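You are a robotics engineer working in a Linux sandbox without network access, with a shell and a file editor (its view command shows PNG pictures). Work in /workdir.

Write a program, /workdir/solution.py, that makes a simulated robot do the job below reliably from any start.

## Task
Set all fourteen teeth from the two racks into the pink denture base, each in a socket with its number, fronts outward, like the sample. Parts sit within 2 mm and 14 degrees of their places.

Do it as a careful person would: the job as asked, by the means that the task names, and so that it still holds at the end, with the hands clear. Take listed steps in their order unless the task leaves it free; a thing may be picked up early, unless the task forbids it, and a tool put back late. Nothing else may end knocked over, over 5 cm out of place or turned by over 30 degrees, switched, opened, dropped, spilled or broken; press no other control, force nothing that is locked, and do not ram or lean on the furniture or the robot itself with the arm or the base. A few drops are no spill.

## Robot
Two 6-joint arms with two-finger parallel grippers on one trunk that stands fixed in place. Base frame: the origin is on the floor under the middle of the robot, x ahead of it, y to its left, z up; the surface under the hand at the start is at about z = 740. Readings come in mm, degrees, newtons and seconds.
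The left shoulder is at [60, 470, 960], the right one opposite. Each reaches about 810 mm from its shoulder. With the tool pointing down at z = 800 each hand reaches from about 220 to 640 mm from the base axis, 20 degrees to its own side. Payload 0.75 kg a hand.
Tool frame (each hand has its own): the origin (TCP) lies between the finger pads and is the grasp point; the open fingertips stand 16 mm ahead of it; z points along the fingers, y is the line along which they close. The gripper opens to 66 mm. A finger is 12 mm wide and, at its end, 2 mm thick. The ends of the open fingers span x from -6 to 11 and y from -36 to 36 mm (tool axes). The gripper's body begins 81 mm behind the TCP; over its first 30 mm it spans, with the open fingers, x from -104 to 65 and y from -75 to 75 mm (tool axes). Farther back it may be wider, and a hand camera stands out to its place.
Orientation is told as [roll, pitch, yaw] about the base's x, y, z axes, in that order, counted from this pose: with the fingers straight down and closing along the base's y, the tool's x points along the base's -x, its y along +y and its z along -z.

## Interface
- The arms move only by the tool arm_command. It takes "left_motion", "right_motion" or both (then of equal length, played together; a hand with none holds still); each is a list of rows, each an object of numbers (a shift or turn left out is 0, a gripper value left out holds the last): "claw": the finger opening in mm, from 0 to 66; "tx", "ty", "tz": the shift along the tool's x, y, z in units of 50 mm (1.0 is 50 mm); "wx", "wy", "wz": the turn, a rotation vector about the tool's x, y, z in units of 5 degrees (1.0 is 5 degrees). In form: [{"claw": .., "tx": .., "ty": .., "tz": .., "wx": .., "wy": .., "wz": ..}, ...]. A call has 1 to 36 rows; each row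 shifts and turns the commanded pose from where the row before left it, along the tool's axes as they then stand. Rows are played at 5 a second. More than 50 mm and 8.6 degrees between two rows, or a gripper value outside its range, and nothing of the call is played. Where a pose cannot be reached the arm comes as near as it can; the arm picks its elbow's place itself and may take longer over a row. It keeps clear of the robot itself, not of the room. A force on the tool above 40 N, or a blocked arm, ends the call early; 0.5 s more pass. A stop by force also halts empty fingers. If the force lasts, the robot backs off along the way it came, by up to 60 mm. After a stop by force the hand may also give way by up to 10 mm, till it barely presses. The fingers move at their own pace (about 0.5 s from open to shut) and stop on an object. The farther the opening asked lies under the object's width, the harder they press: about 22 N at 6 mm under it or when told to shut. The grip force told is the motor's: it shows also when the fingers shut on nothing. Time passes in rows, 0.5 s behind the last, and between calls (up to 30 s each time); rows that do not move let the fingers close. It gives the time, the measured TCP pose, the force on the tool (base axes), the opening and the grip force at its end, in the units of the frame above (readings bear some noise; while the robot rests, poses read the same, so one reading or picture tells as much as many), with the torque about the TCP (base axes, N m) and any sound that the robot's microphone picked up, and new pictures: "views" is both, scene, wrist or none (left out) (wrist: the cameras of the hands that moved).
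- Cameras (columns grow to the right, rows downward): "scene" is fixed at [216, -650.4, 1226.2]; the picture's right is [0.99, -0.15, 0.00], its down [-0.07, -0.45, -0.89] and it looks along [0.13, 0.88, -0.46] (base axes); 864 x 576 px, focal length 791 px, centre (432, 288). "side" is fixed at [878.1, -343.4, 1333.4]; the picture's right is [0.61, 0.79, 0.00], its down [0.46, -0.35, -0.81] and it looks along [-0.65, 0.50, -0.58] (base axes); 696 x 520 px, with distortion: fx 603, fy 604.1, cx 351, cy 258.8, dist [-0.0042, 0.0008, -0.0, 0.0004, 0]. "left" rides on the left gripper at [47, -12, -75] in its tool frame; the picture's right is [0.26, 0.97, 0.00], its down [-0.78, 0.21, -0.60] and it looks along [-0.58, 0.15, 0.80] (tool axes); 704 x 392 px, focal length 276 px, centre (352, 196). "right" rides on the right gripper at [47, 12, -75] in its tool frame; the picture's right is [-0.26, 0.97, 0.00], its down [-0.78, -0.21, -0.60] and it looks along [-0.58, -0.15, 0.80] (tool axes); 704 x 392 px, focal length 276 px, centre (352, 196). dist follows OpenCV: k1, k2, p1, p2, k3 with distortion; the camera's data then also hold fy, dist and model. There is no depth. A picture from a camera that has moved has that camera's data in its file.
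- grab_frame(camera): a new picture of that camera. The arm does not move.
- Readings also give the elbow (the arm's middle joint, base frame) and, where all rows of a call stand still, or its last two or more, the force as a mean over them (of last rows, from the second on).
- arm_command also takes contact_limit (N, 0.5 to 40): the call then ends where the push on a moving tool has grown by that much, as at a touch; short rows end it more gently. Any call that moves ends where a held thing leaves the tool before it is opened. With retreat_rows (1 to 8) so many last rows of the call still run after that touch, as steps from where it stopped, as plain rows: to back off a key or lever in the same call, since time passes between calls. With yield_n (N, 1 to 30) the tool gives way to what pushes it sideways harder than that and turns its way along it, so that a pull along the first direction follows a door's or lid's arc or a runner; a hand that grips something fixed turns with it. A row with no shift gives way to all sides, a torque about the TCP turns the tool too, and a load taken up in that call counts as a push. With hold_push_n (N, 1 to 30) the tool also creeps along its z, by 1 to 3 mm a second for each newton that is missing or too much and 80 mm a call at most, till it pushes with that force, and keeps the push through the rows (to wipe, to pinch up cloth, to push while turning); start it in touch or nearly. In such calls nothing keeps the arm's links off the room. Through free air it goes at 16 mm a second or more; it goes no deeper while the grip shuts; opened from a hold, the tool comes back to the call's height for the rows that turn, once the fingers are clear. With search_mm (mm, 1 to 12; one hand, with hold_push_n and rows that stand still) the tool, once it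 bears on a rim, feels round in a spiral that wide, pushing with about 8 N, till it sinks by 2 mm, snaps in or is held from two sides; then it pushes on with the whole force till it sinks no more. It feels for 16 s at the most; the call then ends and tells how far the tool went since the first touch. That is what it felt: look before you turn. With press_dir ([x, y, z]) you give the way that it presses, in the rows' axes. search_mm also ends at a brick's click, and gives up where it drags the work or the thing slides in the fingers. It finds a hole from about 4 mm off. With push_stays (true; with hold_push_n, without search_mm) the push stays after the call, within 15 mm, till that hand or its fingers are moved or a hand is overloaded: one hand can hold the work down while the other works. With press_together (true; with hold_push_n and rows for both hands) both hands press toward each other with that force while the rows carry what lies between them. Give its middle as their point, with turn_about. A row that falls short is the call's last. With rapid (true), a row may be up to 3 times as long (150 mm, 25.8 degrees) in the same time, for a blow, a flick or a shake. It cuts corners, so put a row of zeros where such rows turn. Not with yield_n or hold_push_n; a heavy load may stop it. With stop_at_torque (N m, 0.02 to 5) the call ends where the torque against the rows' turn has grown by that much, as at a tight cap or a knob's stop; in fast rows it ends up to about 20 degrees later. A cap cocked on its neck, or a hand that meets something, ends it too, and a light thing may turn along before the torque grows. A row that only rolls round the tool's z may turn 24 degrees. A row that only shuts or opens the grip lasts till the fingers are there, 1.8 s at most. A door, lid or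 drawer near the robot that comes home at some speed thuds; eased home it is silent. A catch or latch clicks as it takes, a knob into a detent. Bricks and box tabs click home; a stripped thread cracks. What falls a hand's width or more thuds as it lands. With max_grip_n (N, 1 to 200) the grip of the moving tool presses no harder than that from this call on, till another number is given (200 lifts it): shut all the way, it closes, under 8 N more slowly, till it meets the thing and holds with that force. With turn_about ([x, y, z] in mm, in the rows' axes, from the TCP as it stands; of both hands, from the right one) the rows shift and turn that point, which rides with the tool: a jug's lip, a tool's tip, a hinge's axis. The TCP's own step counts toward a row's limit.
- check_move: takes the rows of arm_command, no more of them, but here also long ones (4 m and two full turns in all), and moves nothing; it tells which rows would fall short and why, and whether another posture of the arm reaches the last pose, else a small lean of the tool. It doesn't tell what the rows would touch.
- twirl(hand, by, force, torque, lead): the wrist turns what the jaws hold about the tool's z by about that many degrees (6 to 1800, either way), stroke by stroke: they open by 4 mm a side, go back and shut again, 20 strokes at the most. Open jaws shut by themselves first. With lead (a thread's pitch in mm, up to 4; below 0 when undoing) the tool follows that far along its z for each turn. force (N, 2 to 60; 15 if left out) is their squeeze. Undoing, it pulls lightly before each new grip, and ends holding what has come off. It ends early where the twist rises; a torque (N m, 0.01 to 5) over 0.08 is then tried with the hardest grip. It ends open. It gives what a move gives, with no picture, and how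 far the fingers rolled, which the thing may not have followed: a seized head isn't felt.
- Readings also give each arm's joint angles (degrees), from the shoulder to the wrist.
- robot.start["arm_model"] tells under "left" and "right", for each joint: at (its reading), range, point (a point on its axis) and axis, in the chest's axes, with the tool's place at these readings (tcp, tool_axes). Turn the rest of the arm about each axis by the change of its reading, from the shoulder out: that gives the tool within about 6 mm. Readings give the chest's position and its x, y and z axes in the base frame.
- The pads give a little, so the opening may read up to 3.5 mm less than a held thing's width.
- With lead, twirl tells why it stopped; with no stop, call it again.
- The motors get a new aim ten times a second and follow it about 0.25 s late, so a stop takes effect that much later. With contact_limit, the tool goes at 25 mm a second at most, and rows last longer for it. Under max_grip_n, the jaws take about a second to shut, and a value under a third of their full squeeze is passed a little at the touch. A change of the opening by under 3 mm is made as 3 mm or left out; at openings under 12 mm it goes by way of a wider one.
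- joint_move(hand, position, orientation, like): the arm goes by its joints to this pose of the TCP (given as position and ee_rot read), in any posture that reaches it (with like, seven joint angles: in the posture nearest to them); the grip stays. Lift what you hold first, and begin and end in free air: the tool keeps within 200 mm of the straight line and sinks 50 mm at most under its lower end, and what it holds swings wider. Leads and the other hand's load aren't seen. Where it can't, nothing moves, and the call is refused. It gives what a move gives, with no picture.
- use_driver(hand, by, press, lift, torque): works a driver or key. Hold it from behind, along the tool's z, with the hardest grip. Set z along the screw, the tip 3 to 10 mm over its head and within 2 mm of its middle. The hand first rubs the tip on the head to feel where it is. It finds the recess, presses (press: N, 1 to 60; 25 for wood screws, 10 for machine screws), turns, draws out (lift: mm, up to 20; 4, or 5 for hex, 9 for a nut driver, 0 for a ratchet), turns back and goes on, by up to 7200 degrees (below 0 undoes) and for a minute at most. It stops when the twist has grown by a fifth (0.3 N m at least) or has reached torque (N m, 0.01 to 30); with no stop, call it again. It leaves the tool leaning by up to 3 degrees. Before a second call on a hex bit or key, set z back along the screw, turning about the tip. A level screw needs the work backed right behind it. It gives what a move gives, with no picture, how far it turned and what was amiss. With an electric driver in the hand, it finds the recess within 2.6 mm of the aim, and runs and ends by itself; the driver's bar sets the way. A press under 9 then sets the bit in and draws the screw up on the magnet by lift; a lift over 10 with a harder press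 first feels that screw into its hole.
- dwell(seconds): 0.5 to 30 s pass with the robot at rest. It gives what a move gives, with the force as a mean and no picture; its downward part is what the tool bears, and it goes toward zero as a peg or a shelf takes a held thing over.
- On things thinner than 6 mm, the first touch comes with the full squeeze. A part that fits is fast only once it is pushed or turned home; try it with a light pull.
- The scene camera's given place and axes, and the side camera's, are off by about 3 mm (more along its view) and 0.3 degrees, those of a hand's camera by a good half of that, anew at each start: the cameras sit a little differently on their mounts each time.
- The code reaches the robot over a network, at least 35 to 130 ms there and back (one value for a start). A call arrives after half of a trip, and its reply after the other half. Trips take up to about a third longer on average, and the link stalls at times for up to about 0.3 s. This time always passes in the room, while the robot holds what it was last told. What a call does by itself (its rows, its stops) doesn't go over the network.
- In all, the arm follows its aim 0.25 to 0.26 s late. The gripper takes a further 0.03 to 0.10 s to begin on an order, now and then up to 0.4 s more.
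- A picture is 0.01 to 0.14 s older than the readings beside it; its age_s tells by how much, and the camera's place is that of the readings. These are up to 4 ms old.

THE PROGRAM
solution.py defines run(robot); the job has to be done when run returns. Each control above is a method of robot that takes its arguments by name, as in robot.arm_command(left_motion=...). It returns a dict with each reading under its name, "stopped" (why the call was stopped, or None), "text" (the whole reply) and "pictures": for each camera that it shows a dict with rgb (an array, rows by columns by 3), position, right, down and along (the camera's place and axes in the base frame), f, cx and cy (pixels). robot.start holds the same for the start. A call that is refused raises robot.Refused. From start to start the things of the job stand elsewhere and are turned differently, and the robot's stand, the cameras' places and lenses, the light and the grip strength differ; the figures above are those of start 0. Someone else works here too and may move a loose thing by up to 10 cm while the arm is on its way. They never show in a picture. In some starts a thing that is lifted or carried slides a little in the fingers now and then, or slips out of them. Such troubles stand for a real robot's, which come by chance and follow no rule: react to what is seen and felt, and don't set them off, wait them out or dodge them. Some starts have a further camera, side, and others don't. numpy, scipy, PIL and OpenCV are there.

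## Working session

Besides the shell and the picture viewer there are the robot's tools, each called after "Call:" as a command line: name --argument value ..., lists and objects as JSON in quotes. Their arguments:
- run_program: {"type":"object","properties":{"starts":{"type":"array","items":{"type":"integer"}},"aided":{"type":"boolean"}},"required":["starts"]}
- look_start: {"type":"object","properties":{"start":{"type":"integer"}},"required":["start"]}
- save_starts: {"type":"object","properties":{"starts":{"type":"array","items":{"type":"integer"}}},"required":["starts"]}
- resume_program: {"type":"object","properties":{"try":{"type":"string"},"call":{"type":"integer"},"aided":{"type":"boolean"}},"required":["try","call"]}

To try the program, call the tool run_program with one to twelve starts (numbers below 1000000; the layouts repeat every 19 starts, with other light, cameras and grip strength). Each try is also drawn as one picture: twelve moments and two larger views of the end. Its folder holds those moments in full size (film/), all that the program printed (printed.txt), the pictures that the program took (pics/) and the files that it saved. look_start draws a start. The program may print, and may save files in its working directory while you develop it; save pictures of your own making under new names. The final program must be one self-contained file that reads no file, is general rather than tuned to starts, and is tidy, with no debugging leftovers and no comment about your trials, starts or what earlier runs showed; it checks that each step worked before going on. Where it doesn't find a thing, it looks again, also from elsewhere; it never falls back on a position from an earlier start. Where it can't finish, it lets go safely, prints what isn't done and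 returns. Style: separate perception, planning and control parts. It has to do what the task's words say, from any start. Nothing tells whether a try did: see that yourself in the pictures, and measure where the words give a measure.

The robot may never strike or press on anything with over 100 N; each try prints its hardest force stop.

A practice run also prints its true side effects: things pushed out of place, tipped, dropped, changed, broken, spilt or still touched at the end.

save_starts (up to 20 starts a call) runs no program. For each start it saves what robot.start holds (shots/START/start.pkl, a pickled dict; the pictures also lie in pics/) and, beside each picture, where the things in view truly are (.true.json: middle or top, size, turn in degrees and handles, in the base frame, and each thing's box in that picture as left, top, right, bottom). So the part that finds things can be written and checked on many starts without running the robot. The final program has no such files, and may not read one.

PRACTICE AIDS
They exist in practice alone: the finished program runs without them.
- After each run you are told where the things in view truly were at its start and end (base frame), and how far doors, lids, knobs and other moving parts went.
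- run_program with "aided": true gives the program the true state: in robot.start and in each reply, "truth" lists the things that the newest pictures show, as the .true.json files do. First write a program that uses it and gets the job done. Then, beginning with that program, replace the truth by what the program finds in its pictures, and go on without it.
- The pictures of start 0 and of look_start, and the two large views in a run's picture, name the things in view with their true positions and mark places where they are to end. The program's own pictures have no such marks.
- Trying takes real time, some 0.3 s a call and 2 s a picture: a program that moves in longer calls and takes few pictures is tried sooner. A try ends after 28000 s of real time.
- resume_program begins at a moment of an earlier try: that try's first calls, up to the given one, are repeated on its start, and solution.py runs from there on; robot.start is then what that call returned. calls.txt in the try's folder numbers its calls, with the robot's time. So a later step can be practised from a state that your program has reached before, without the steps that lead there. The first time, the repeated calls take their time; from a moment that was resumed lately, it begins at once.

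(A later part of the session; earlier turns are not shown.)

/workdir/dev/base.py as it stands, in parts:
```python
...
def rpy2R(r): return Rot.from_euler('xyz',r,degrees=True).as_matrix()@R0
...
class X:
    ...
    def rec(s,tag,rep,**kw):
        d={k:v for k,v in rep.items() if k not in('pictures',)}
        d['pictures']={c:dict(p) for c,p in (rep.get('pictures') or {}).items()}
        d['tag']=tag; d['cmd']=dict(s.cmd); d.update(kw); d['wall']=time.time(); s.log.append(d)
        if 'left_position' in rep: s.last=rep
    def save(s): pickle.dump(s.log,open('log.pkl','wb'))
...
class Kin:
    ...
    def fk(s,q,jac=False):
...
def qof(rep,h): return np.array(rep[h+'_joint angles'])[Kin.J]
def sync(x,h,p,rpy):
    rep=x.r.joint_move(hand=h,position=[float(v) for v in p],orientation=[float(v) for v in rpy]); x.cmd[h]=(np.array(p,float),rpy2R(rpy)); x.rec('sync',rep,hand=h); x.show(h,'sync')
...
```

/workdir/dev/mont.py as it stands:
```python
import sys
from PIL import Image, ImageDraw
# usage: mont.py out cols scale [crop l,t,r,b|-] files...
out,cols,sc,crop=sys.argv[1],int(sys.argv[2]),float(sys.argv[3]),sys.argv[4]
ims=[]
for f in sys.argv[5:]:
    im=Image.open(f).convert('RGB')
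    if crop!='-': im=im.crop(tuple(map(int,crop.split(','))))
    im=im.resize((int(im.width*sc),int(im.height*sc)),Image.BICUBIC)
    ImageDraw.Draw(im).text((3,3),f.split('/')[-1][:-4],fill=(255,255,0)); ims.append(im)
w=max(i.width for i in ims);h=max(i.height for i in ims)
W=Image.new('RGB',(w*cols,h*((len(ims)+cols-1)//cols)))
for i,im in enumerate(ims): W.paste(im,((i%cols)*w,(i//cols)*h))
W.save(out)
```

```bash
cd /workdir; cat > dev/a2.py <<'E'
exec(open('dev/base.py').read())
np.set_printoptions(suppress=True,linewidth=200,precision=2,formatter={'float':lambda v:'%6.2f'%v})
L=pickle.load(open('runs/004_start0/log.pkl','rb'))
for a,b in((2,80),(81,159),(161,239)):
    S=[d for d in L[a:b] if 'qc' in d]; h=S[0]['hand']
    Q=np.array([qof(d,h) for d in S]);C=np.array([d['qc'] for d in S]);tag=np.array([d['tag'] for d in S])
    dq=np.diff(Q,axis=0,prepend=Q[:1]); r=Q-C
    print('posture',Q[0])
    for t in('tri','rand'):
      for sg in(1,-1):
        m=(tag==t)[:,None]&(dq*sg>0.15)
        print(t,sg,np.array([r[m[:,j],j].mean() for j in range(6)]),'sd',np.array([r[m[:,j],j].std() for j in range(6)]))
    print('dither',r[tag=='dither'].mean(0),r[tag=='dither'].std(0))
    K=Kin(L[0]['arm_model'][h],np.array([0,0,960.]))
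    for sl in (slice(3,9),slice(21,26)):
      for d in S[sl]:
        p,R=d['cmd'][h]; print('   ',np.array(d[h+'_position'])-p,np.degrees(Rot.from_matrix(rpy2R(d[h+'_ee_rot'])@R.T).as_rotvec()),np.array(d[h+'_force']),np.array(d[h+'_torque']))
E
python3 dev/a2.py 2>/dev/null
```

```text
posture [ 36.90  24.90  90.60   0.20  65.00  36.70]
tri 1 [ -0.03   0.21   0.06  -0.09  -0.20   0.01] sd [  0.04   0.06   0.12   0.13   0.13   0.11]
tri -1 [  0.16   2.43   0.60   0.07   0.28   0.16] sd [  0.05   0.08   0.18   0.07   0.20   0.11]
rand 1 [ -0.12   0.19  -0.03  -0.20  -0.28  -0.05] sd [  0.10   0.16   0.21   0.17   0.12   0.17]
rand -1 [  0.20   2.34   0.78   0.10   0.27   0.12] sd [  0.09   0.15   0.20   0.09   0.19   0.13]
dither [  0.14   1.09   0.69  -0.10  -0.18   0.13] [  0.08   0.23   0.13   0.13   0.16   0.06]
    [  1.07  -0.42  -1.65] [ -0.18  -0.12   0.17] [  0.60  -0.50   2.90] [  0.11  -0.23   0.04]
    [  0.97  -0.99  -1.39] [ -0.21   0.01  -0.02] [  1.70   0.20   1.90] [  0.15  -0.21   0.08]
    [  0.39  -0.93  -1.59] [ -0.14  -0.05   0.09] [  0.50  -0.80   2.10] [  0.05  -0.14   0.08]
    [  1.14  -0.64  -1.66] [ -0.05  -0.21   0.10] [  0.60   0.10   2.20] [  0.15  -0.18  -0.02]
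    [  0.40  -1.32  -2.58] [ -0.33   0.15   0.05] [ -1.90  -1.70   1.40] [  0.13  -0.23   0.06]
    [  0.68  -1.36  -1.47] [ -0.13  -0.10  -0.13] [  2.20   2.00   3.10] [ -0.05  -0.03   0.00]
    [ -7.56  -3.12 -22.83] [ -1.82   2.63  -0.31] [  0.90   0.60  -4.20] [ -0.09   0.23  -0.04]
    [ -7.63  -2.64 -22.94] [ -1.91   2.82  -0.09] [  0.10   0.20  -4.50] [ -0.02   0.07  -0.02]
    [ -7.56  -3.33 -23.70] [ -1.98   3.01   0.14] [  0.50   0.00  -4.30] [ -0.08   0.22  -0.07]
    [ -6.96  -3.07 -23.73] [ -2.02   2.92  -0.13] [ -1.30   0.90  -3.90] [ -0.12   0.19  -0.02]
    [ -2.96  -2.83 -19.00] [ -1.64   1.93   0.15] [  7.90   4.80  -1.70] [ -0.15   0.19  -0.03]
posture [ 52.80  49.90  48.90   0.10  82.20  52.80]
tri 1 [ -0.10   0.44   0.56  -0.15  -0.38  -0.09] sd [  0.04   0.15   0.13   0.10   0.10   0.12]
tri -1 [  0.06   2.78   0.34   0.03   0.08   0.06] sd [  0.05   0.14   0.21   0.13   0.22   0.16]
rand 1 [ -0.15   0.51   0.22  -0.19  -0.42  -0.23] sd [  0.10   0.15   0.41   0.13   0.29   0.11]
rand -1 [  0.21   2.91   0.95   0.17   0.10   0.14] sd [  0.09   0.03   0.37   0.13   0.27   0.16]
dither [ -0.01   1.62   0.69  -0.10  -0.36  -0.06] [  0.09   0.12   0.20   0.05   0.16   0.11]
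    [  0.91  -2.40  -5.32] [ -0.44   0.19   0.13] [ -3.20  -6.10   0.00] [  0.15  -0.19   0.02]
    [  1.25  -1.75  -4.01] [ -0.17   0.03  -0.16] [  2.30   2.00   2.70] [  0.00  -0.13  -0.01]
    [  0.60  -1.75  -4.95] [ -0.39  -0.01   0.09] [ -2.20  -3.40   1.60] [  0.17  -0.20  -0.01]
    [  1.06  -1.70  -3.75] [ -0.10  -0.16   0.21] [  1.40   1.80   2.20] [  0.15  -0.19   0.02]
    [  1.74  -1.81  -5.40] [ -0.40  -0.09  -0.01] [ -1.70  -1.80   1.50] [  0.12  -0.10   0.05]
    [  1.03  -1.88  -4.61] [ -0.29   0.08   0.24] [  0.20   0.70   1.40] [  0.09  -0.19   0.02]
    [ -5.33  -4.09 -31.52] [ -2.72   2.23  -0.17] [ -3.10  -2.30  -5.10] [  0.22  -0.09  -0.05]
    [ -5.28  -4.12 -30.93] [ -2.72   2.13   0.05] [  8.70  11.40  -1.90] [ -0.16   0.16  -0.06]
    [ -5.32  -4.71 -32.49] [ -2.91   2.24  -0.04] [  3.90   7.20  -2.70] [ -0.12   0.19  -0.04]
    [ -5.63  -6.24 -35.60] [ -3.29   2.55  -0.23] [  0.50   0.20  -3.00] [ -0.12   0.20  -0.01]
    [ -1.72  -4.71 -29.29] [ -2.39   1.55  -0.01] [ 10.80  11.40  -0.20] [ -0.11   0.08   0.00]
posture [ 44.90  39.40  68.30   0.10  73.50  44.60]
tri 1 [ -0.08   0.40  -0.15  -0.14  -0.06  -0.11] sd [  0.06   0.11   0.28   0.13   0.10   0.15]
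tri -1 [  0.08   2.77   0.45   0.09   0.17   0.10] sd [  0.05   0.14   0.17   0.08   0.17   0.14]
rand 1 [ -0.13   0.23  -0.00  -0.22  -0.38  -0.19] sd [  0.06   0.03   0.27   0.14   0.15   0.19]
rand -1 [  0.14   2.75   0.77   0.25   0.22   0.23] sd [  0.12   0.04   0.25   0.10   0.19   0.17]
dither [  0.10   1.67   0.22  -0.02   0.14  -0.04] [  0.10   0.23   0.16   0.10   0.24   0.16]
    [  1.02   1.87  -4.13] [  0.25   0.21  -0.05] [ -4.50   4.80   1.30] [ -0.14  -0.21  -0.03]
    [  1.40   1.68  -4.19] [  0.38   0.19   0.07] [ -1.10   2.40   1.20] [ -0.17  -0.22  -0.03]
    [  1.40   0.95  -3.21] [  0.30  -0.02  -0.30] [  0.30   0.40   2.10] [ -0.02  -0.13  -0.06]
    [ -0.18   2.28  -4.39] [  0.40   0.18  -0.19] [ -1.20   0.40   2.90] [  0.08   0.03  -0.03]
    [  0.15   1.17  -3.23] [  0.21  -0.13   0.03] [  1.10  -1.20   2.60] [ -0.03  -0.03  -0.03]
    [  1.20   1.63  -3.23] [  0.19   0.08  -0.07] [ -1.30   1.40   1.40] [ -0.13  -0.21   0.01]
    [ -6.12   4.23 -28.85] [  2.40   2.82  -0.10] [ -0.10  -1.00  -4.00] [  0.14   0.14   0.04]
    [ -6.68   4.35 -29.11] [  2.68   2.77   0.05] [ -0.10  -1.00  -3.60] [  0.12   0.20   0.02]
    [ -5.92   3.92 -28.62] [  2.26   2.74  -0.06] [  2.20  -3.90  -2.80] [  0.09   0.25  -0.01]
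    [ -6.12   3.85 -29.39] [  2.52   2.71   0.08] [  1.50  -2.10  -3.20] [  0.13   0.24   0.01]
    [ -2.52   2.12 -23.42] [  1.73   1.86  -0.09] [  1.10  -1.10  -2.80] [ -0.05  -0.16   0.01]
```

```bash
cd /workdir; cat > dev/a3.py <<'E'
exec(open('dev/base.py').read())
from scipy.optimize import least_squares
np.set_printoptions(suppress=True,linewidth=200,precision=2,formatter={'float':lambda v:'%6.2f'%v})
L=pickle.load(open('runs/003_start0/log.pkl','rb'))
print(type(L[3]['truth']), str(L[3]['truth'])[:1500])
print(str(L[11]['truth'])[:600])
E
python3 dev/a3.py
```

```text
<class 'list'> [{'name': 'pink denture base', 'centre': [324.0, 70.0, 772.0], 'size': [100.0, 100.0, 64.0], 'yaw': -43.0, 'tilt': 0, 'foot_top_z': [740.0, 804.0]}, {'name': 'central incisor', 'centre': [329.0, -31.0, 749.0], 'size': [7.0, 6.0, 17.0], 'yaw': 78.0, 'tilt': 0, 'foot_top_z': [740.0, 757.0]}, {'name': 'lateral incisor', 'centre': [514.0, -11.0, 748.0], 'size': [5.0, 6.0, 16.0], 'yaw': -126.0, 'tilt': 0, 'foot_top_z': [740.0, 756.0]}, {'name': 'canine', 'centre': [606.0, 56.0, 749.0], 'size': [7.0, 7.0, 18.0], 'yaw': 53.0, 'tilt': 0, 'foot_top_z': [740.0, 758.0]}, {'name': 'premolar', 'centre': [378.0, 210.0, 748.0], 'size': [6.0, 8.0, 16.0], 'yaw': 68.0, 'tilt': 0, 'foot_top_z': [740.0, 756.0]}, {'name': 'premolar', 'centre': [376.0, 165.0, 748.0], 'size': [6.0, 8.0, 16.0], 'yaw': 129.0, 'tilt': 0, 'foot_top_z': [740.0, 756.0]}, {'name': 'molar', 'centre': [492.0, 230.0, 748.0], 'size': [9.0, 10.0, 15.0], 'yaw': -69.0, 'tilt': 0, 'foot_top_z': [740.0, 755.0]}, {'name': 'molar', 'centre': [561.0, 237.0, 748.0], 'size': [9.0, 10.0, 15.0], 'yaw': 3.0, 'tilt': 0, 'foot_top_z': [740.0, 755.0]}, {'name': 'central incisor', 'centre': [420.0, 49.0, 749.0], 'size': [7.0, 6.0, 17.0], 'yaw': -174.0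, 'tilt': 0, 'foot_top_z': [740.0, 757.0]}, {'name': 'lateral incisor', 'centre': [461.0, -101.0, 748.0], 'size': [5.0, 6.0, 16.0], 'yaw': 70.0, 'tilt': 0, 'foot_top_z': [740.0, 756.0]}, {'name': 'canine', 'centre': [503.0, 125.0, 749.0], 'size': [7.0, 7.0, 18.0], 'yaw': 90.0, 'tilt': 0, 'foot_to
[{'name': 'pink denture base', 'centre': [324.0, 70.0, 772.0], 'size': [100.0, 100.0, 64.0], 'yaw': -43.0, 'tilt': 0, 'foot_top_z': [740.0, 804.0]}, {'name': 'central incisor', 'centre': [329.0, -31.0, 749.0], 'size': [7.0, 6.0, 17.0], 'yaw': 78.0, 'tilt': 0, 'foot_top_z': [740.0, 757.0]}, {'name': 'lateral incisor', 'centre': [514.0, -11.0, 748.0], 'size': [5.0, 6.0, 16.0], 'yaw': -126.0, 'tilt': 0, 'foot_top_z': [740.0, 756.0]}, {'name': 'canine', 'centre': [606.0, 56.0, 749.0], 'size': [7.0, 7.0, 18.0], 'yaw': 53.0, 'tilt': 0, 'foot_top_z': [740.0, 758.0]}, {'name': 'premolar', 'centre': [3
```

```bash
cd /workdir; python3 - <<'E'
from PIL import Image
import numpy as np
P='runs/003_start0/pics/'
cr=[('011_right',379,18),('011_right',184,152),('021_right',538,32),('013_right',177,92),('004_right',230,152),('021_right',316,45),('021_right',418,35),('004_right',410,85)]
W=Image.new('RGB',(4*400,2*400))
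for i,(f,u,v) in enumerate(cr):
    im=Image.open(P+f+'.png').convert('RGB').crop((u-25,v-25,u+25,v+25)); a=np.array(im); print(a[25,25],a[25,3],a[45,45])
    W.paste(im.resize((400,400),Image.BICUBIC).point(lambda x:min(255,int(x*1.4))),((i%4)*400,(i//4)*400))
W.save('out/a.png')
E
```

```text
[126 121 107] [103 106 104] [137 137 134]
[78 72 60] [103 101  96] [98 96 91]
[89 84 70] [118 117 112] [141 141 135]
[76 70 58] [139 138 132] [117 115 108]
[141 134 118] [145 145 144] [30 25 25]
[93 87 71] [72 70 63] [105  62  60]
[133 125 104] [80 42 42] [117 118 111]
[67 28 30] [61 25 27] [154  90  93]
```

View /workdir/out/a.png

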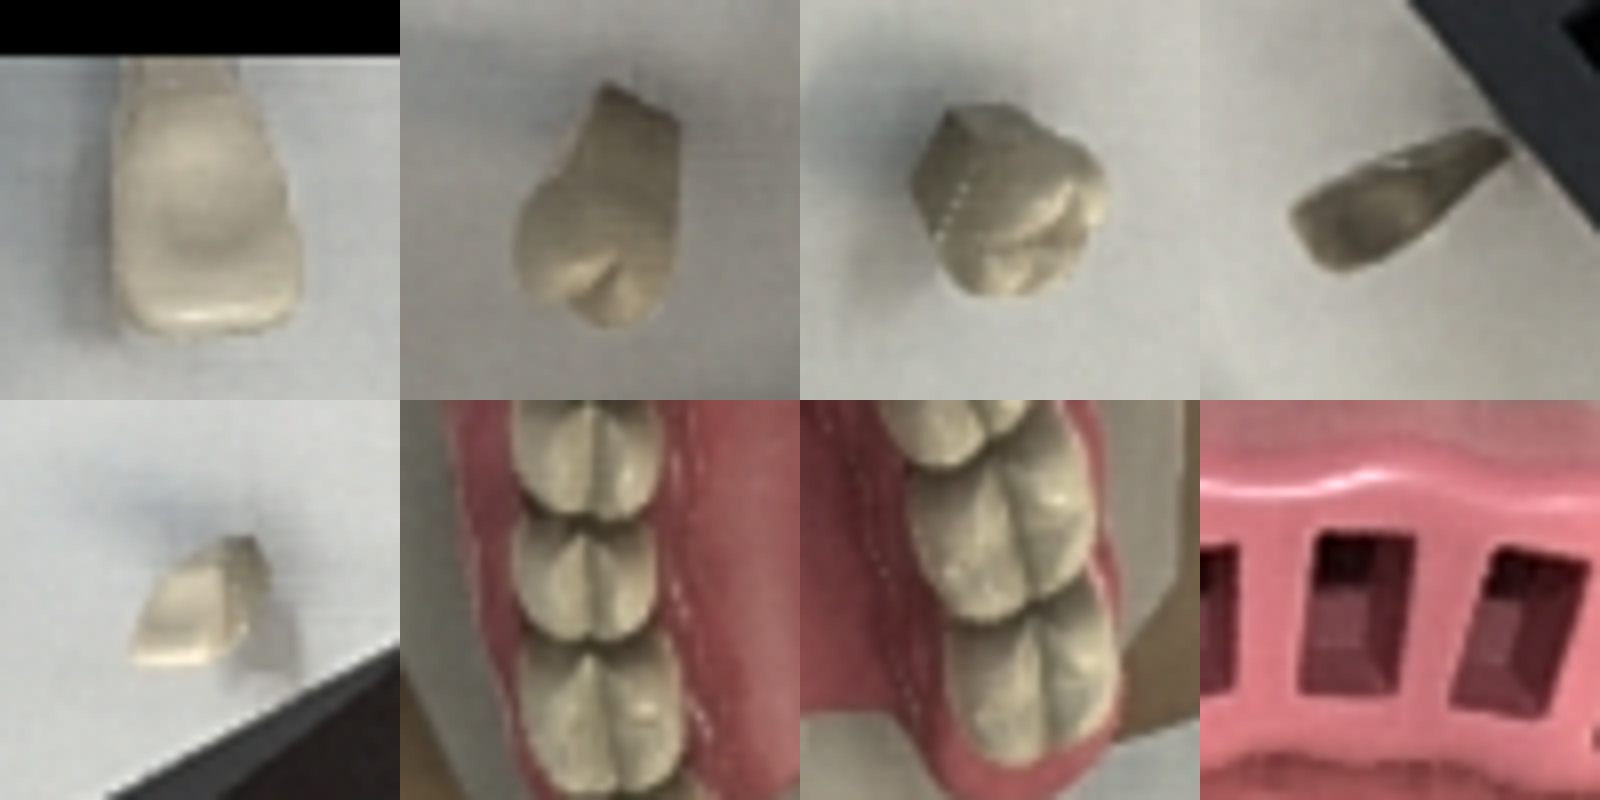

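```bash
cd /workdir; cat > dev/arm.py <<'E'
SH={'left':np.array([60,470.]),'right':np.array([60,-470.])}
class Arm:
    def __init__(s,x,h):
        s.x=x;s.h=h;s.K=Kin(x.r.start['arm_model'][h],np.array([0,0,960.]))
        s.band=np.array([.15,1.2,.4,.15,.27,.12]); s.bias=np.zeros(6)
        s.read()
    def read(s):
        rep=s.x.last;s.p=np.array(rep[s.h+'_position']);s.R=rpy2R(rep[s.h+'_ee_rot'])
        q=s.K.ik(s.p,s.R,qof(rep,s.h)); s.q=qof(rep,s.h) if q is None else q
    def mid(s,q):
        p,R,J=s.K.fk(q,True); r=-J[2]*180/np.pi
        return s.bias+np.array([0,.0030*r[1],.0015*r[2],0,0,0])
    def ik(s,p,R):
        d=np.array(p[:2])-SH[s.h]; az=np.degrees(np.arctan2(d[1],d[0])); yaw=np.degrees(np.arctan2(-R[0,1],R[1,1]))
        sg=1 if s.h=='right' else -1
        q=s.K.ik(np.array(p,float),R,[sg*az,35,70,0,70,sg*((az-yaw+180)%360-180)])
        if q is None: return None
        q[5]=(q[5]+180)%360-180
        if np.any(q<s.K.rng[:,0]+5) or np.any(q>s.K.rng[:,1]-5) or q[2]<22: return None
        return q
    def send(s,qs,claw=None,tag='',rapid=False,**kw):
        x=s.x;h=s.h;rows=[]
        for q in qs:
            p,R=s.K.fk(q); rows+=x.rows(h,p,R,*((140,24) if rapid else (48,8.4))); x.cmd[h]=(p,R)
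        if claw is not None: rows[0]['claw']=float(claw)
        if rapid: kw['rapid']=True
        views=kw.pop('views',None)
        while rows:
            part,rows=rows[:36],rows[36:]
            if views and not rows: kw['views']=views
            rep=x.r.arm_command(**{h+'_motion':part},**kw); x.rec(tag,rep,hand=h,qc=np.array(qs[-1]),q0=s.q.copy(),qt=getattr(s,'qt',None))
            if rep['stopped'] or 'reach' in rep['text']: print('STOP',rep['stopped'],[l for l in rep['text'].split('\n') if 'reach' in l])
        s.read(); return rep
    def follow(s,qs,hold=1,**kw):
        out=[];prev=s.q;d=np.zeros(6)
        for q in qs:
            dq=q-prev;d=np.where(np.abs(dq)>.1,np.sign(dq),np.clip(d+dq/.1,-1,1));prev=q
            out.append(q-s.mid(q)+d*s.band)
        s.qt=qs[-1]
        return s.send(out+[out[-1]]*hold,**kw)
    def travel(s,p,R,**kw):
        if np.ndim(R)==1: R=rpy2R(R)
        q=s.ik(p,R)
        if q is None: print('unreachable',p); return None
        n=int(np.ceil(max(1,np.linalg.norm(p-s.p)/45,np.abs(q-s.q).max()/20)))
        qs=[s.q+(q-s.q)*(1-np.cos(np.pi*k/(n+1)))/2 for k in range(1,n+2)]
        return s.follow(qs,rapid=True,**kw)
    def line(s,p,R=None,step=8,**kw):
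        R=s.R if R is None else R
        n=int(np.ceil(max(1,np.linalg.norm(p-s.p)/step)));rv=Rot.from_matrix(R@s.R.T).as_rotvec();qs=[];q=s.q
        for k in range(1,n+1):
            q=s.K.ik(s.p+(p-s.p)*k/n,Rot.from_rotvec(rv*k/n).as_matrix()@s.R,q);qs.append(q)
        return s.follow(qs,**kw)
def truth(x,name): return [t for t in x.r.start['truth'] if t['name']==name]
E
cat > dev/mk.sh <<'E'
#!/bin/bash
cd /workdir/dev; cat base.py arm.py $(for f in "$@"; do echo $f.py; done) > /workdir/solution.py
E
cat > dev/e3.py <<'E'
def run(robot):
    x=X(robot); t0=time.time(); rng=np.random.default_rng(0)
    try:
        sync(x,'left',[330,400,950],[0,0,0]);sync(x,'right',[330,-400,950],[0,0,0])
        B=np.array(truth(x,'pink denture base')[0]['centre'])
        for h,sg in(('left',1),('right',-1)):
            A=Arm(x,h)
            for k in range(14):
                while True:
                    p=np.array([rng.uniform(300,520),sg*rng.uniform(-30,280),rng.uniform(860,930)])
                    d=np.array([430,40])-p[:2]; yaw=np.degrees(np.arctan2(d[1],d[0]))+rng.uniform(-40,40)
                    R=rpy2R([rng.uniform(-15,15),rng.uniform(-10,25),yaw])
                    if A.ik(p,R) is not None: break
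                A.travel(p,R,views='wrist',tag='cal'); print(np.round(A.p-p,1),np.round(A.q-A.qt,2))
            if h=='left':
                for z,tilt,off in((850,0,15),(845,25,0)):
                    for yaw in range(-180,180,45):
                        R=rpy2R([0,tilt,yaw]); p=np.array([B[0],B[1],z])-R[:,0]*off*1.0+(R[:,0]*-10 if tilt else 0)
                        if A.travel(p,R,views='wrist',tag='base'): print(np.round(A.p-p,1),np.round(A.q-A.qt,2))
            else:
                A.travel(np.array([408,-275,870.]),[0,0,0])
                for yaw in (-90,0,90,150):
                    R=rpy2R([0,0,yaw]); A.travel(np.array([408,-275,825.])-R[:,0]*15,R,views='wrist',tag='sample')
                A.travel(np.array([400,-150,850.]),[0,0,0])
                for yaw in (0,-90):
                    R=rpy2R([0,0,yaw]); A.travel(np.array([420,-100,800.])-R[:,0]*20,R,views='wrist',tag='rack')
            A.travel(np.array([330,sg*400,950.]),[0,0,0])
    finally:
        x.save(); print('wall',time.time()-t0)
E
dev/mk.sh e3
```

```text
(no output)
```

Call:
run_program --starts '[0,6,7]' --aided true

```text
start 0: the program ran to its end; ended at 115 s after 56 calls; force stops 0; side effects: none; picture: runs/005_start0/film.png
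truly, at the start (base frame, mm): pink denture base middle [324.0, 70.0, 772.0], turned -43.0 degrees; central incisor middle [329.0, -31.0, 749.0], turned 78.0 degrees; lateral incisor middle [514.0, -11.0, 748.0], turned -126.0 degrees; canine middle [606.0, 56.0, 749.0], turned 53.0 degrees; premolar middle [378.0, 210.0, 748.0], turned 68.0 degrees; premolar middle [376.0, 165.0, 748.0], turned 129.0 degrees; molar middle [492.0, 230.0, 748.0], turned -69.0 degrees; molar middle [561.0, 237.0, 748.0], turned 3.0 degrees; central incisor middle [420.0, 49.0, 749.0], turned -174.0 degrees; lateral incisor middle [461.0, -101.0, 748.0], turned 70.0 degrees; canine middle [503.0, 125.0, 749.0], turned 90.0 degrees; premolar middle [363.0, -132.0, 748.0], turned -72.0 degrees; premolar middle [472.0, 37.0, 748.0], turned -15.0 degrees; molar middle [429.0, 115.0, 748.0], turned 7.0 degrees; molar middle [472.0, -170.0, 748.0], turned -104.0 degrees; dial middle [580.0, 310.0, 788.0], turned to 0.0 degrees (shut 0.0, open 355.0)
truly, at the end (base frame, mm): pink denture base middle [324.0, 70.0, 772.0], turned -43.0 degrees; central incisor middle [329.0, -31.0, 749.0], turned 78.0 degrees; lateral incisor middle [514.0, -11.0, 748.0], turned -126.0 degrees; canine middle [606.0, 56.0, 749.0], turned 53.0 degrees; premolar middle [378.0, 210.0, 748.0], turned 68.0 degrees; premolar middle [376.0, 165.0, 748.0], turned 129.0 degrees; molar middle [492.0, 230.0, 748.0], turned -69.0 degrees; molar middle [561.0, 237.0, 748.0], turned 3.0 degrees; central incisor middle [420.0, 49.0, 749.0], turned -174.0 degrees; lateral incisor middle [461.0, -101.0, 748.0], turned 70.0 degrees; canine middle [503.0, 125.0, 749.0], turned 90.0 degrees; premolar middle [363.0, -132.0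, 748.0], turned -72.0 degrees; premolar middle [472.0, 37.0, 748.0], turned -15.0 degrees; molar middle [429.0, 115.0, 748.0], turned 7.0 degrees; molar middle [472.0, -170.0, 748.0], turned -104.0 degrees; sample denture middle [408.0, -275.0, 760.0], turned -90.0 degrees
truly, parts that move: dial turns from 0 (shut) to 355 (open) degrees: 0 at the start, 0 to 0 on the way, 0 at the end; kitchen scale tare button slides from 0 (shut) to 2 (open) mm: -0 at the start, -0 to -0 on the way, -0 at the end
950.] err [-0.5  0.7 -6.7] rot [-0.4  1.3 -0.1] F [7.8, 3.8, 0.9] w 66.0 0.0 
[-1.3  0.6  1.2] [ 0.06 -0.49  0.68 -0.09 -0.44  0.24]
[0.5 0.5 2.3] [-0.16 -0.22 -0.15  0.24  0.26 -0.45]
[-1.8  0.6 -1.4] [ 0.2  -0.2   0.67 -0.15 -0.43  0.36]
[0.3 0.8 0.7] [-0.01 -0.22  0.31 -0.2  -0.12 -0.34]
[-0.2  0.3  0.5] [-0.04 -0.11  0.09  0.09  0.03  0.11]
[-1.1  0.5  2. ] [ 0.06 -0.49  0.31 -0.08 -0.07  0.16]
[ 0.5 -0.3  0.5] [-0.    0.41 -0.9  -0.02  0.5  -0.16]
[ 0.1 -1.4  3.7] [ 0.22 -0.41 -0.25 -0.16  0.24  0.42]
[ 0.1 -1.2  0.7] [ 0.1  -0.02 -0.06 -0.13 -0.2   0.14]
[ 1.4 -0.   1.1] [-0.01 -0.24  0.17 -0.26 -0.41  0.23]
[ 0.2 -0.9  1.3] [ 0.06 -0.14 -0.13  0.03  0.08  0.4 ]
[-1.7 -0.2 -1.8] [ 0.19 -0.    0.41 -0.01 -0.28  0.07]
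[ 0.7 -0.4  3. ] [-0.03 -0.01 -0.54  0.02  0.3   0.13]
[ 0.2 -0.2 -0.5] [ 0.12  0.13 -0.13 -0.25  0.06  0.06]
[-0.9 -0.2  0.1] [ 0.11 -0.06  0.09 -0.   -0.03  0.11]
[-0.2 -0.9  0.9] [ 0.11  0.12 -0.4  -0.08  0.4  -0.16]
[ 0.4 -0.3 -0.5] [-0.01  0.27 -0.38 -0.02  0.33  0.1 ]
[ 0.7 -1.1  0.6] [-0.02  0.05 -0.22  0.07 -0.05 -0.35]
[0.1 0.1 1.4] [ 0.   -0.3   0.24 -0.05 -0.22 -0.17]
[-0.2 -0.3  1.3] [ 0.06 -0.27  0.2  -0.06 -0.23 -0.21]
[-0.6 -0.2  1.4] [-0.01 -0.22  0.08  0.22  0.03 -0.41]
[-0.2 -0.   1.4] [ 0.   -0.33  0.27  0.04 -0.26 -0.11]
[-0.6  0.3  2.2] [-0.07 -0.36  0.02  0.57  0.18 -0.57]
[-1.2  0.5  0. ] [ 0.09 -0.12  0.21  0.06  0.03  0.1 ]
[-0.8  1.  -0.5] [-0.01 -0.34  0.72  0.12 -0.43 -0.19]
[ 0.1  0.4 -1.2] [ 0.01  0.12  0.02 -0.11 -0.02 -0.3 ]
[-0.3  0.7 -1.3] [ 0.01  0.03  0.2  -0.1  -0.12 -0.15]
[-0.   0.2  0.7] [ 0.02 -0.1  -0.02 -0.14  0.09 -0.13]
[ 0.3 -0.7  3.5] [-0.02 -0.45  0.06  0.21 -0.   -0.53]
[ 0.  -1.1  3.9] [ 0.06 -0.5   0.05 -0.   -0.07  0.1 ]
[-1.   1.3 -1.6] [ 0.06  0.21 -0.12  0.36  0.09  0.15]
[0.9 1.3 4.5] [ 0.05 -0.62 -0.18  0.09 -0.02 -0.22]
[-0.7  0.7 -1. ] [ 0.11  0.1   0.03  0.04 -0.01  0.06]
[2.5 0.8 4.9] [-0.22 -0.52 -0.29  0.08  0.   -0.23]
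[-0.   0.3  0.7] [ 0.08 -0.03 -0.1  -0.16  0.07  0.2 ]
[ 0.3 -0.4  2. ] [-0.08 -0.51  0.46  0.04 -0.53  0.03]
[-0.5 -0.9 -1.4] [-0.1  -0.37  0.98  0.2  -0.6   0.27]
[0.4 0.2 2.5] [-0.01 -0.38  0.03 -0.01  0.01  0.08]
[ 0.9 -0.6 -0.3] [-0.08  0.08 -0.06 -0.14  0.08 -0.12]
[ 0.4 -0.5  3.4] [-0.13 -0.44 -0.07  0.09  0.17 -0.14]
[ 1.1 -0.1  2.2] [-0.04 -0.21 -0.03 -0.09 -0.12  0.26]
[ 0.4 -0.5  1. ] [-0.16 -0.32  0.28  0.22 -0.34 -0.18]
[0.6 0.5 2.5] [-0.14 -0.19 -0.31  0.37  0.3  -0.28]
[ 0.4 -2.  -0.8] [-0.2  -0.47  1.03  0.01 -0.77 -0.13]
wall 145.8661711215973

start 6: the program ran to its end; ended at 113 s after 56 calls; force stops 0; side effects: none; picture: runs/005_start6/film.png
truly, at the start (base frame, mm): pink denture base middle [323.0, 62.0, 772.0], turned -40.0 degrees; central incisor middle [498.0, 257.0, 749.0], turned -63.0 degrees; lateral incisor middle [464.0, 359.0, 748.0], turned 103.0 degrees; canine middle [472.0, 227.0, 749.0], turned 104.0 degrees; premolar middle [497.0, 59.0, 748.0], turned -56.0 degrees; premolar middle [313.0, 180.0, 748.0], turned 174.0 degrees; molar middle [455.0, 3.0, 748.0], turned 130.0 degrees; molar middle [354.0, 359.0, 748.0], turned -65.0 degrees; central incisor middle [360.0, 191.0, 749.0], turned -35.0 degrees; lateral incisor middle [491.0, -199.0, 748.0], turned -130.0 degrees; canine middle [555.0, -12.0, 749.0], turned 106.0 degrees; premolar middle [505.0, -70.0, 748.0], turned 71.0 degrees; premolar middle [425.0, 87.0, 748.0], turned 64.0 degrees; molar middle [470.0, 61.0, 748.0], turned -103.0 degrees; molar middle [421.0, 37.0, 748.0], turned 49.0 degrees; tooth rack middle [420.0, -100.0, 746.0], turned -90.0 degrees
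truly, at the end (base frame, mm): pink denture base middle [323.0, 62.0, 772.0], turned -40.0 degrees; central incisor middle [498.0, 257.0, 749.0], turned -63.0 degrees; lateral incisor middle [464.0, 359.0, 748.0], turned 103.0 degrees; canine middle [472.0, 227.0, 749.0], turned 104.0 degrees; premolar middle [497.0, 59.0, 748.0], turned -56.0 degrees; premolar middle [313.0, 180.0, 748.0], turned 174.0 degrees; molar middle [455.0, 3.0, 748.0], turned 130.0 degrees; molar middle [354.0, 359.0, 748.0], turned -65.0 degrees; central incisor middle [360.0, 191.0, 749.0], turned -35.0 degrees; lateral incisor middle [491.0, -199.0, 748.0], turned -130.0 degrees; canine middle [555.0, -12.0, 749.0], turned 106.0 degrees; premolar middle [505.0, -70.0, 748.0], turned 71.0 degrees; premolar middle [425.0, 87.0, 748.0], turned 64.0 degrees; molar middle [470.0, 61.0, 748.0], turned -103.0 degrees; molar middle [421.0, 37.0, 748.0], turned 49.0 degrees; sample denture middle [408.0, -275.0, 760.0], turned -90.0 degrees
truly, parts that move: kitchen scale tare button slides from 0 (shut) to 2 (open) mm: -0 at the start, -0 to -0 on the way, -0 at the end
400.  950.] err [-0.3  1.1 -6.5] rot [-0.5  1.6  0. ] F [8.1, 3.2, 1.5] w 66.0 0.0 
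[ 1.1 -2.4  3.6] [ 0.06  0.05 -0.78  0.12  0.43  0.13]
[ 0.6 -1.7  2.8] [ 0.1  -0.07 -0.46  0.09  0.33 -0.12]
[-0.4 -0.9 -1.2] [ 0.11  0.29 -0.27 -0.01  0.14  0.07]
[-0.5 -0.4  0.5] [-0.03  0.02 -0.15  0.28  0.12  0.06]
[-0.6 -0.3 -0.5] [ 0.14  0.08 -0.06 -0.22  0.11  0.36]
[ 2.1 -0.   2.7] [-0.24 -0.04 -0.51  0.18  0.27 -0.25]
[-0.1  0.5  0.4] [-0.04 -0.56  1.01  0.02 -0.55 -0.08]
[-0.6 -0.9  1.4] [ 0.29 -0.35  0.21 -0.33 -0.33  0.55]
[-1.  -0.4  1.4] [ 0.15 -0.05 -0.17 -0.08  0.32 -0.06]
[-0.1 -0.9  0.7] [ 0.1   0.01 -0.19 -0.09  0.03  0.17]
[0.2 0.  0.9] [-0.05  0.04 -0.25  0.1   0.38  0.36]
[-0.8 -0.2 -1.4] [ 0.06  0.16  0.06  0.08 -0.02  0.24]
[-0.6 -0.4  2.7] [ 0.14 -0.1  -0.27 -0.2   0.37  0.35]
[ 1.6 -1.1 -0.7] [ 0.06  0.46 -0.64 -0.14  0.24  0.13]
[-0.2 -0.4 -0.8] [ 0.08  0.08  0.03 -0.1  -0.16  0.22]
[-0.6 -0.3 -1.2] [ 0.1   0.23 -0.16 -0.05  0.15  0.12]
[0.6 0.3 0.1] [-0.1   0.18 -0.35  0.07  0.44 -0.23]
[ 0.4 -1.1 -0.3] [ 0.04  0.17 -0.25 -0.02 -0.02  0.05]
[0.9 0.  0. ] [-0.13 -0.01  0.02  0.12 -0.17 -0.38]
[ 0.9  0.4 -1. ] [-0.1  -0.    0.22 -0.04 -0.41 -0.18]
[ 0.9 -1.1  0.2] [-0.    0.14 -0.3  -0.03  0.01  0.01]
[ 0.2 -1.1  0. ] [ 0.06  0.12 -0.21 -0.02 -0.    0.07]
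[ 0.5 -1.5  1.5] [-0.09 -0.12 -0.18  0.3  -0.18 -0.39]
[-0.4 -1.  -0.4] [ 0.09  0.14 -0.18 -0.01  0.01 -0.29]
[ 0.2 -0.4 -1. ] [-0.11  0.14 -0.15  0.28 -0.08 -0.15]
[ 0.7  0.3 -0.8] [-0.06  0.46 -0.66 -0.05  0.52 -0.23]
[ 0.2  0.7 -2.4] [-0.03  0.44 -0.3  -0.12  0.27  0.02]
[ 0.7 -0.  -0.3] [-0.02  0.02 -0.01 -0.07 -0.15 -0.35]
[ 1.  -0.5  1.7] [ 0.01 -0.17 -0.09 -0.27 -0.08 -0.15]
[ 1.4 -1.7  2.9] [ 0.02 -0.14 -0.35 -0.3   0.14  0.14]
[-1.  -0.1 -0.4] [-0.   -0.12  0.27  0.14 -0.09  0.21]
[1.1 3.  3. ] [ 0.32 -0.   -0.63 -0.03  0.3   0.2 ]
[ 0.9  0.9 -0.1] [-0.06  0.09 -0.2   0.21 -0.14 -0.4 ]
[1.1 1.1 4.5] [-0.05 -0.52 -0.24  0.13  0.12 -0.07]
[ 0.8 -0.   0.1] [-0.06  0.   -0.01  0.04 -0.15  0.06]
[-0.3  1.1  2.3] [ 0.   -0.19 -0.15  0.28  0.04 -0.13]
[ 1.3  0.4 -0.5] [-0.13  0.58 -1.04  0.2   0.46  0.26]
[1.  1.2 2.6] [ 0.07 -0.19 -0.29 -0.06  0.2   0.15]
[-0.3 -0.8  0.9] [-0.01 -0.24  0.25 -0.03 -0.01 -0.05]
[0.3 0.8 2.1] [ 0.02 -0.17 -0.22  0.11  0.17 -0.17]
[1.  0.4 0.7] [-0.03 -0.05 -0.04  0.01 -0.24  0.25]
[-0.1  0.7  0.7] [-0.01 -0.07 -0.09  0.22  0.01 -0.08]
[-1.3  0.9  0.7] [ 0.19 -0.3   0.28  0.06 -0.22 -0.01]
[0.6 0.8 0.1] [ 0.06  0.23 -0.47 -0.09  0.18  0.34]
wall 147.1918182373047

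start 7: the program ran to its end; ended at 110 s after 53 calls; force stops 0; side effects: none; picture: runs/005_start7/film.png
truly, at the start (base frame, mm): pink denture base middle [387.0, 53.0, 772.0], turned 8.0 degrees; central incisor middle [375.0, 200.0, 749.0], turned 111.0 degrees; lateral incisor middle [504.0, 112.0, 748.0], turned 15.0 degrees; canine middle [467.0, 349.0, 749.0], turned -27.0 degrees; premolar middle [366.0, -74.0, 748.0], turned 87.0 degrees; premolar middle [392.0, 343.0, 748.0], turned 2.0 degrees; molar middle [414.0, 139.0, 748.0], turned 127.0 degrees; molar middle [626.0, 210.0, 748.0], turned 123.0 degrees; central incisor middle [365.0, -165.0, 749.0], turned -136.0 degrees; lateral incisor middle [356.0, -118.0, 748.0], turned -109.0 degrees; canine middle [316.0, -117.0, 749.0], turned -94.0 degrees; premolar middle [471.0, -127.0, 748.0], turned 48.0 degrees; premolar middle [491.0, -63.0, 748.0], turned -67.0 degrees; molar middle [279.0, 24.0, 748.0], turned 159.0 degrees; molar middle [490.0, 73.0, 748.0], turned 136.0 degrees; tooth rack middle [420.0, -100.0, 746.0], turned -90.0 degrees
truly, at the end (base frame, mm): pink denture base middle [387.0, 53.0, 772.0], turned 8.0 degrees; central incisor middle [375.0, 200.0, 749.0], turned 111.0 degrees; lateral incisor middle [504.0, 112.0, 748.0], turned 15.0 degrees; canine middle [467.0, 349.0, 749.0], turned -27.0 degrees; premolar middle [366.0, -74.0, 748.0], turned 87.0 degrees; premolar middle [392.0, 343.0, 748.0], turned 2.0 degrees; molar middle [414.0, 139.0, 748.0], turned 127.0 degrees; molar middle [626.0, 210.0, 748.0], turned 123.0 degrees; central incisor middle [365.0, -165.0, 749.0], turned -136.0 degrees; lateral incisor middle [356.0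, -118.0, 748.0], turned -109.0 degrees; canine middle [316.0, -117.0, 749.0], turned -94.0 degrees; premolar middle [471.0, -127.0, 748.0], turned 48.0 degrees; premolar middle [491.0, -63.0, 748.0], turned -67.0 degrees; molar middle [279.0, 24.0, 748.0], turned 159.0 degrees; molar middle [490.0, 73.0, 748.0], turned 136.0 degrees; sample denture middle [408.0, -275.0, 760.0], turned -90.0 degrees
truly, parts that move: kitchen scale tare button slides from 0 (shut) to 2 (open) mm: -0 at the start, -0 to -0 on the way, -0 at the end
 950.] err [-0.5  0.5 -6.8] rot [-0.4  1.3  0. ] F [7.1, 2.2, -0.2] w 66.0 0.0 
[-1.  -3.1  4.3] [ 0.21 -0.19 -0.53  0.38  0.38  0.04]
[-0.3 -0.1  1.3] [-0.1  -0.11 -0.16  0.43  0.3  -0.52]
[-1.3 -0.4 -0.2] [ 0.16 -0.06  0.15 -0.01 -0.05 -0.05]
[-1.8  0.9 -1.2] [ 0.05 -0.46  1.15  0.1  -0.35 -0.04]
[-0.5 -0.7 -1.9] [-0.    0.04  0.29  0.24 -0.45 -0.07]
[ 0.2 -0.5  0.2] [-0.01 -0.01 -0.03  0.13 -0.09  0.01]
[-1.5  0.3 -3.4] [ 0.06  0.15  0.46  0.08 -0.08  0.01]
[ 3.  -3.3  5.2] [ 0.02 -0.24 -0.68 -0.   -0.06 -0.3 ]
[-0.2  0.5  1. ] [-0.06 -0.1  -0.03  0.17  0.22 -0.39]
[1.  0.5 1. ] [-0.14 -0.02 -0.15  0.09  0.15  0.  ]
[ 2.5 -0.2 -1.1] [-0.34  0.18 -0.12  0.03 -0.52 -0.13]
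[-0.9 -0.3 -1.7] [-0.05  0.17  0.04  0.36 -0.06 -0.09]
[-1.   0.4  1.4] [-0.03 -0.65  0.92  0.2  -0.51  0.26]
[ 0.3  1.4 -1.3] [-0.18  0.07  0.17  0.   -0.07 -0.46]
[-1.  -0.1  1.5] [ 0.16 -0.3   0.26 -0.17 -0.07  0.31]
[-1.2 -0.7  1.8] [ 0.12 -0.25  0.1   0.09  0.03 -0.11]
[-0.2  0.7  1.2] [ 0.   -0.29  0.3  -0.08 -0.08 -0.08]
[1.  0.4 0.9] [-0.15  0.09 -0.34  0.11  0.34 -0.18]
[ 0.8 -0.1 -1.2] [-0.04  0.28 -0.28 -0.07  0.08 -0.32]
[-0.  -0.2 -1.3] [-0.02  0.12  0.04  0.11 -0.17  0.04]
[ 1.  -0.6 -0.7] [ 0.02  0.09 -0.02 -0.18 -0.34 -0.32]
unreachable [376.39339828  63.60660172 850.        ]
[-0.3 -1.   0.1] [-0.01 -0.07  0.07  0.23 -0.35  0.11]
[-1.   0.1  0.1] [ 0.06 -0.26  0.44  0.05 -0.27  0.12]
unreachable [387.          43.93692213 840.77381738]
unreachable [393.40856382  46.59143618 840.77381738]
[ 0.3  0.9 -1.2] [-0.12 -0.34  0.9   0.04 -0.61 -0.36]
[ 2.1  1.1 -1.3] [-0.24  0.31 -0.33 -0.04  0.15 -0.29]
[ 0.5 -0.1  1.4] [-0.09 -0.12 -0.03  0.22  0.08 -0.2 ]
[ 1.8 -0.1  2. ] [-0.26 -0.15 -0.1   0.55 -0.12 -0.55]
[ 0.7  0.6 -2. ] [ 0.    0.42 -0.35  0.03  0.05  0.13]
[1.9 1.4 2.6] [-0.03 -0.04 -0.5   0.08  0.17 -0.11]
[ 0.1  0.9 -1.4] [ 0.01  0.31 -0.29  0.19  0.11 -0.28]
[1.7 0.6 4.3] [-0.05 -0.5  -0.22 -0.17  0.05  0.12]
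[-0.3 -1.8 -0.5] [-0.14 -0.36  0.74  0.   -0.4  -0.17]
[-1.6 -0.5  2.5] [ 0.01 -0.59  0.46  0.27 -0.15  0.01]
[-1.4  0.5  1. ] [ 0.08 -0.14  0.09  0.18  0.19  0.31]
[0.8 1.  1.8] [-0.01 -0.36  0.11  0.02 -0.4   0.03]
[ 0.  -1.4 -0. ] [-0.1  -0.18  0.34  0.03 -0.08 -0.24]
[0.9 0.9 2.2] [-0.03 -0.21 -0.22  0.13 -0.   -0.12]
[-0.1 -2.   0.9] [-0.19 -0.5   0.76  0.08 -0.42 -0.05]
[-0.9 -0.2  1.8] [ 0.   -0.51  0.5   0.12 -0.26 -0.09]
[-0.   0.5  3.4] [-0.13 -0.58  0.05  0.43 -0.07 -0.45]
[-0.   0.3  0.3] [ 0.02  0.18 -0.41  0.01  0.36  0.09]
wall 141.04276394844055
```

```bash
cd /workdir; ls runs
```

```text
002_start1
003_start0
004_start0
005_start0
005_start6
005_start7
```

```bash
cd /workdir; P=runs/005_start0/pics; ls $P | grep png | tr '\n' ' '; python3 dev/mont.py out/a.png 2 2.2 170,0,560,260 $P/017_left.png $P/020_left.png $P/026_left.png $P/029_left.png $P/050_right.png $P/054_right.png
```

```text
000_left.png 000_right.png 000_scene.png 000_side.png 003_left.png 005_left.png 006_left.png 007_left.png 009_left.png 010_left.png 011_left.png 012_left.png 014_left.png 015_left.png 016_left.png 018_left.png 019_left.png 020_left.png 022_left.png 023_left.png 024_left.png 026_left.png 027_left.png 028_left.png 029_left.png 031_left.png 033_left.png 034_left.png 035_left.png 036_left.png 038_left.png 039_left.png 040_left.png 041_left.png 044_right.png 046_right.png 047_right.png 048_right.png 050_right.png 051_right.png 052_right.png 053_right.png 055_right.png 056_right.png 057_right.png 059_right.png 060_right.png 061_right.png 064_right.png 065_right.png 066_right.png 068_right.png 070_right.png 072_right.png Traceback (most recent call last):
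  File "/workdir/dev/mont.py", line 7, in <module>
    im=Image.open(f).convert('RGB')
       ~~~~~~~~~~^^^
    fp = builtins.open(filename, "rb")
FileNotFoundError: [Errno 2] No such file or directory: 'runs/005_start0/pics/017_left.png'
```

View /workdir/out/a.png

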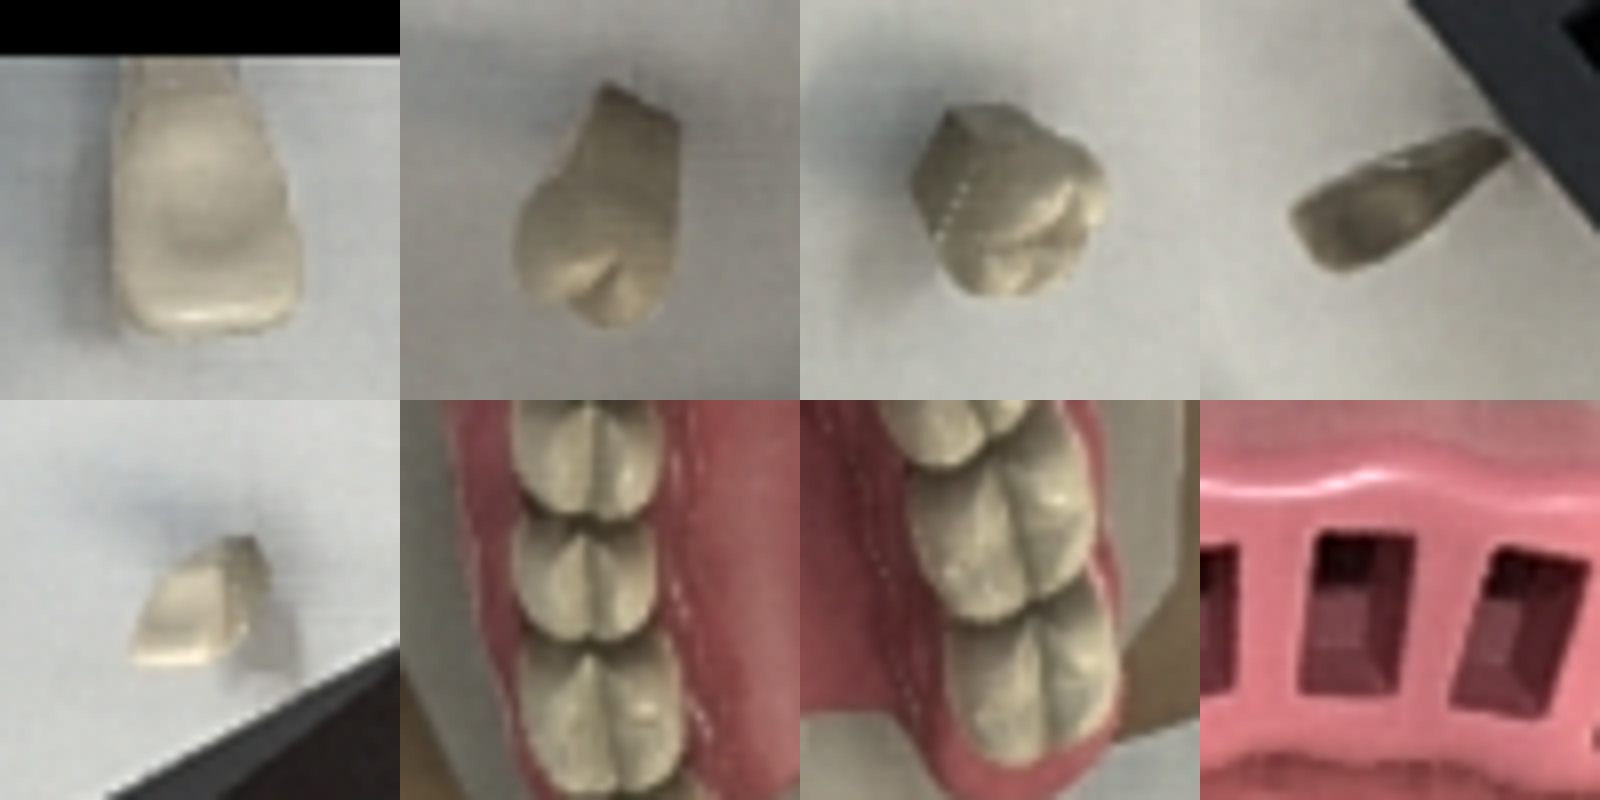

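```bash
cd /workdir; P=runs/005_start0/pics; python3 dev/mont.py out/a.png 2 2 170,0,560,230 $P/022_left.png $P/027_left.png $P/033_left.png $P/038_left.png $P/065_right.png $P/070_right.png
```

```text
(no output)
```

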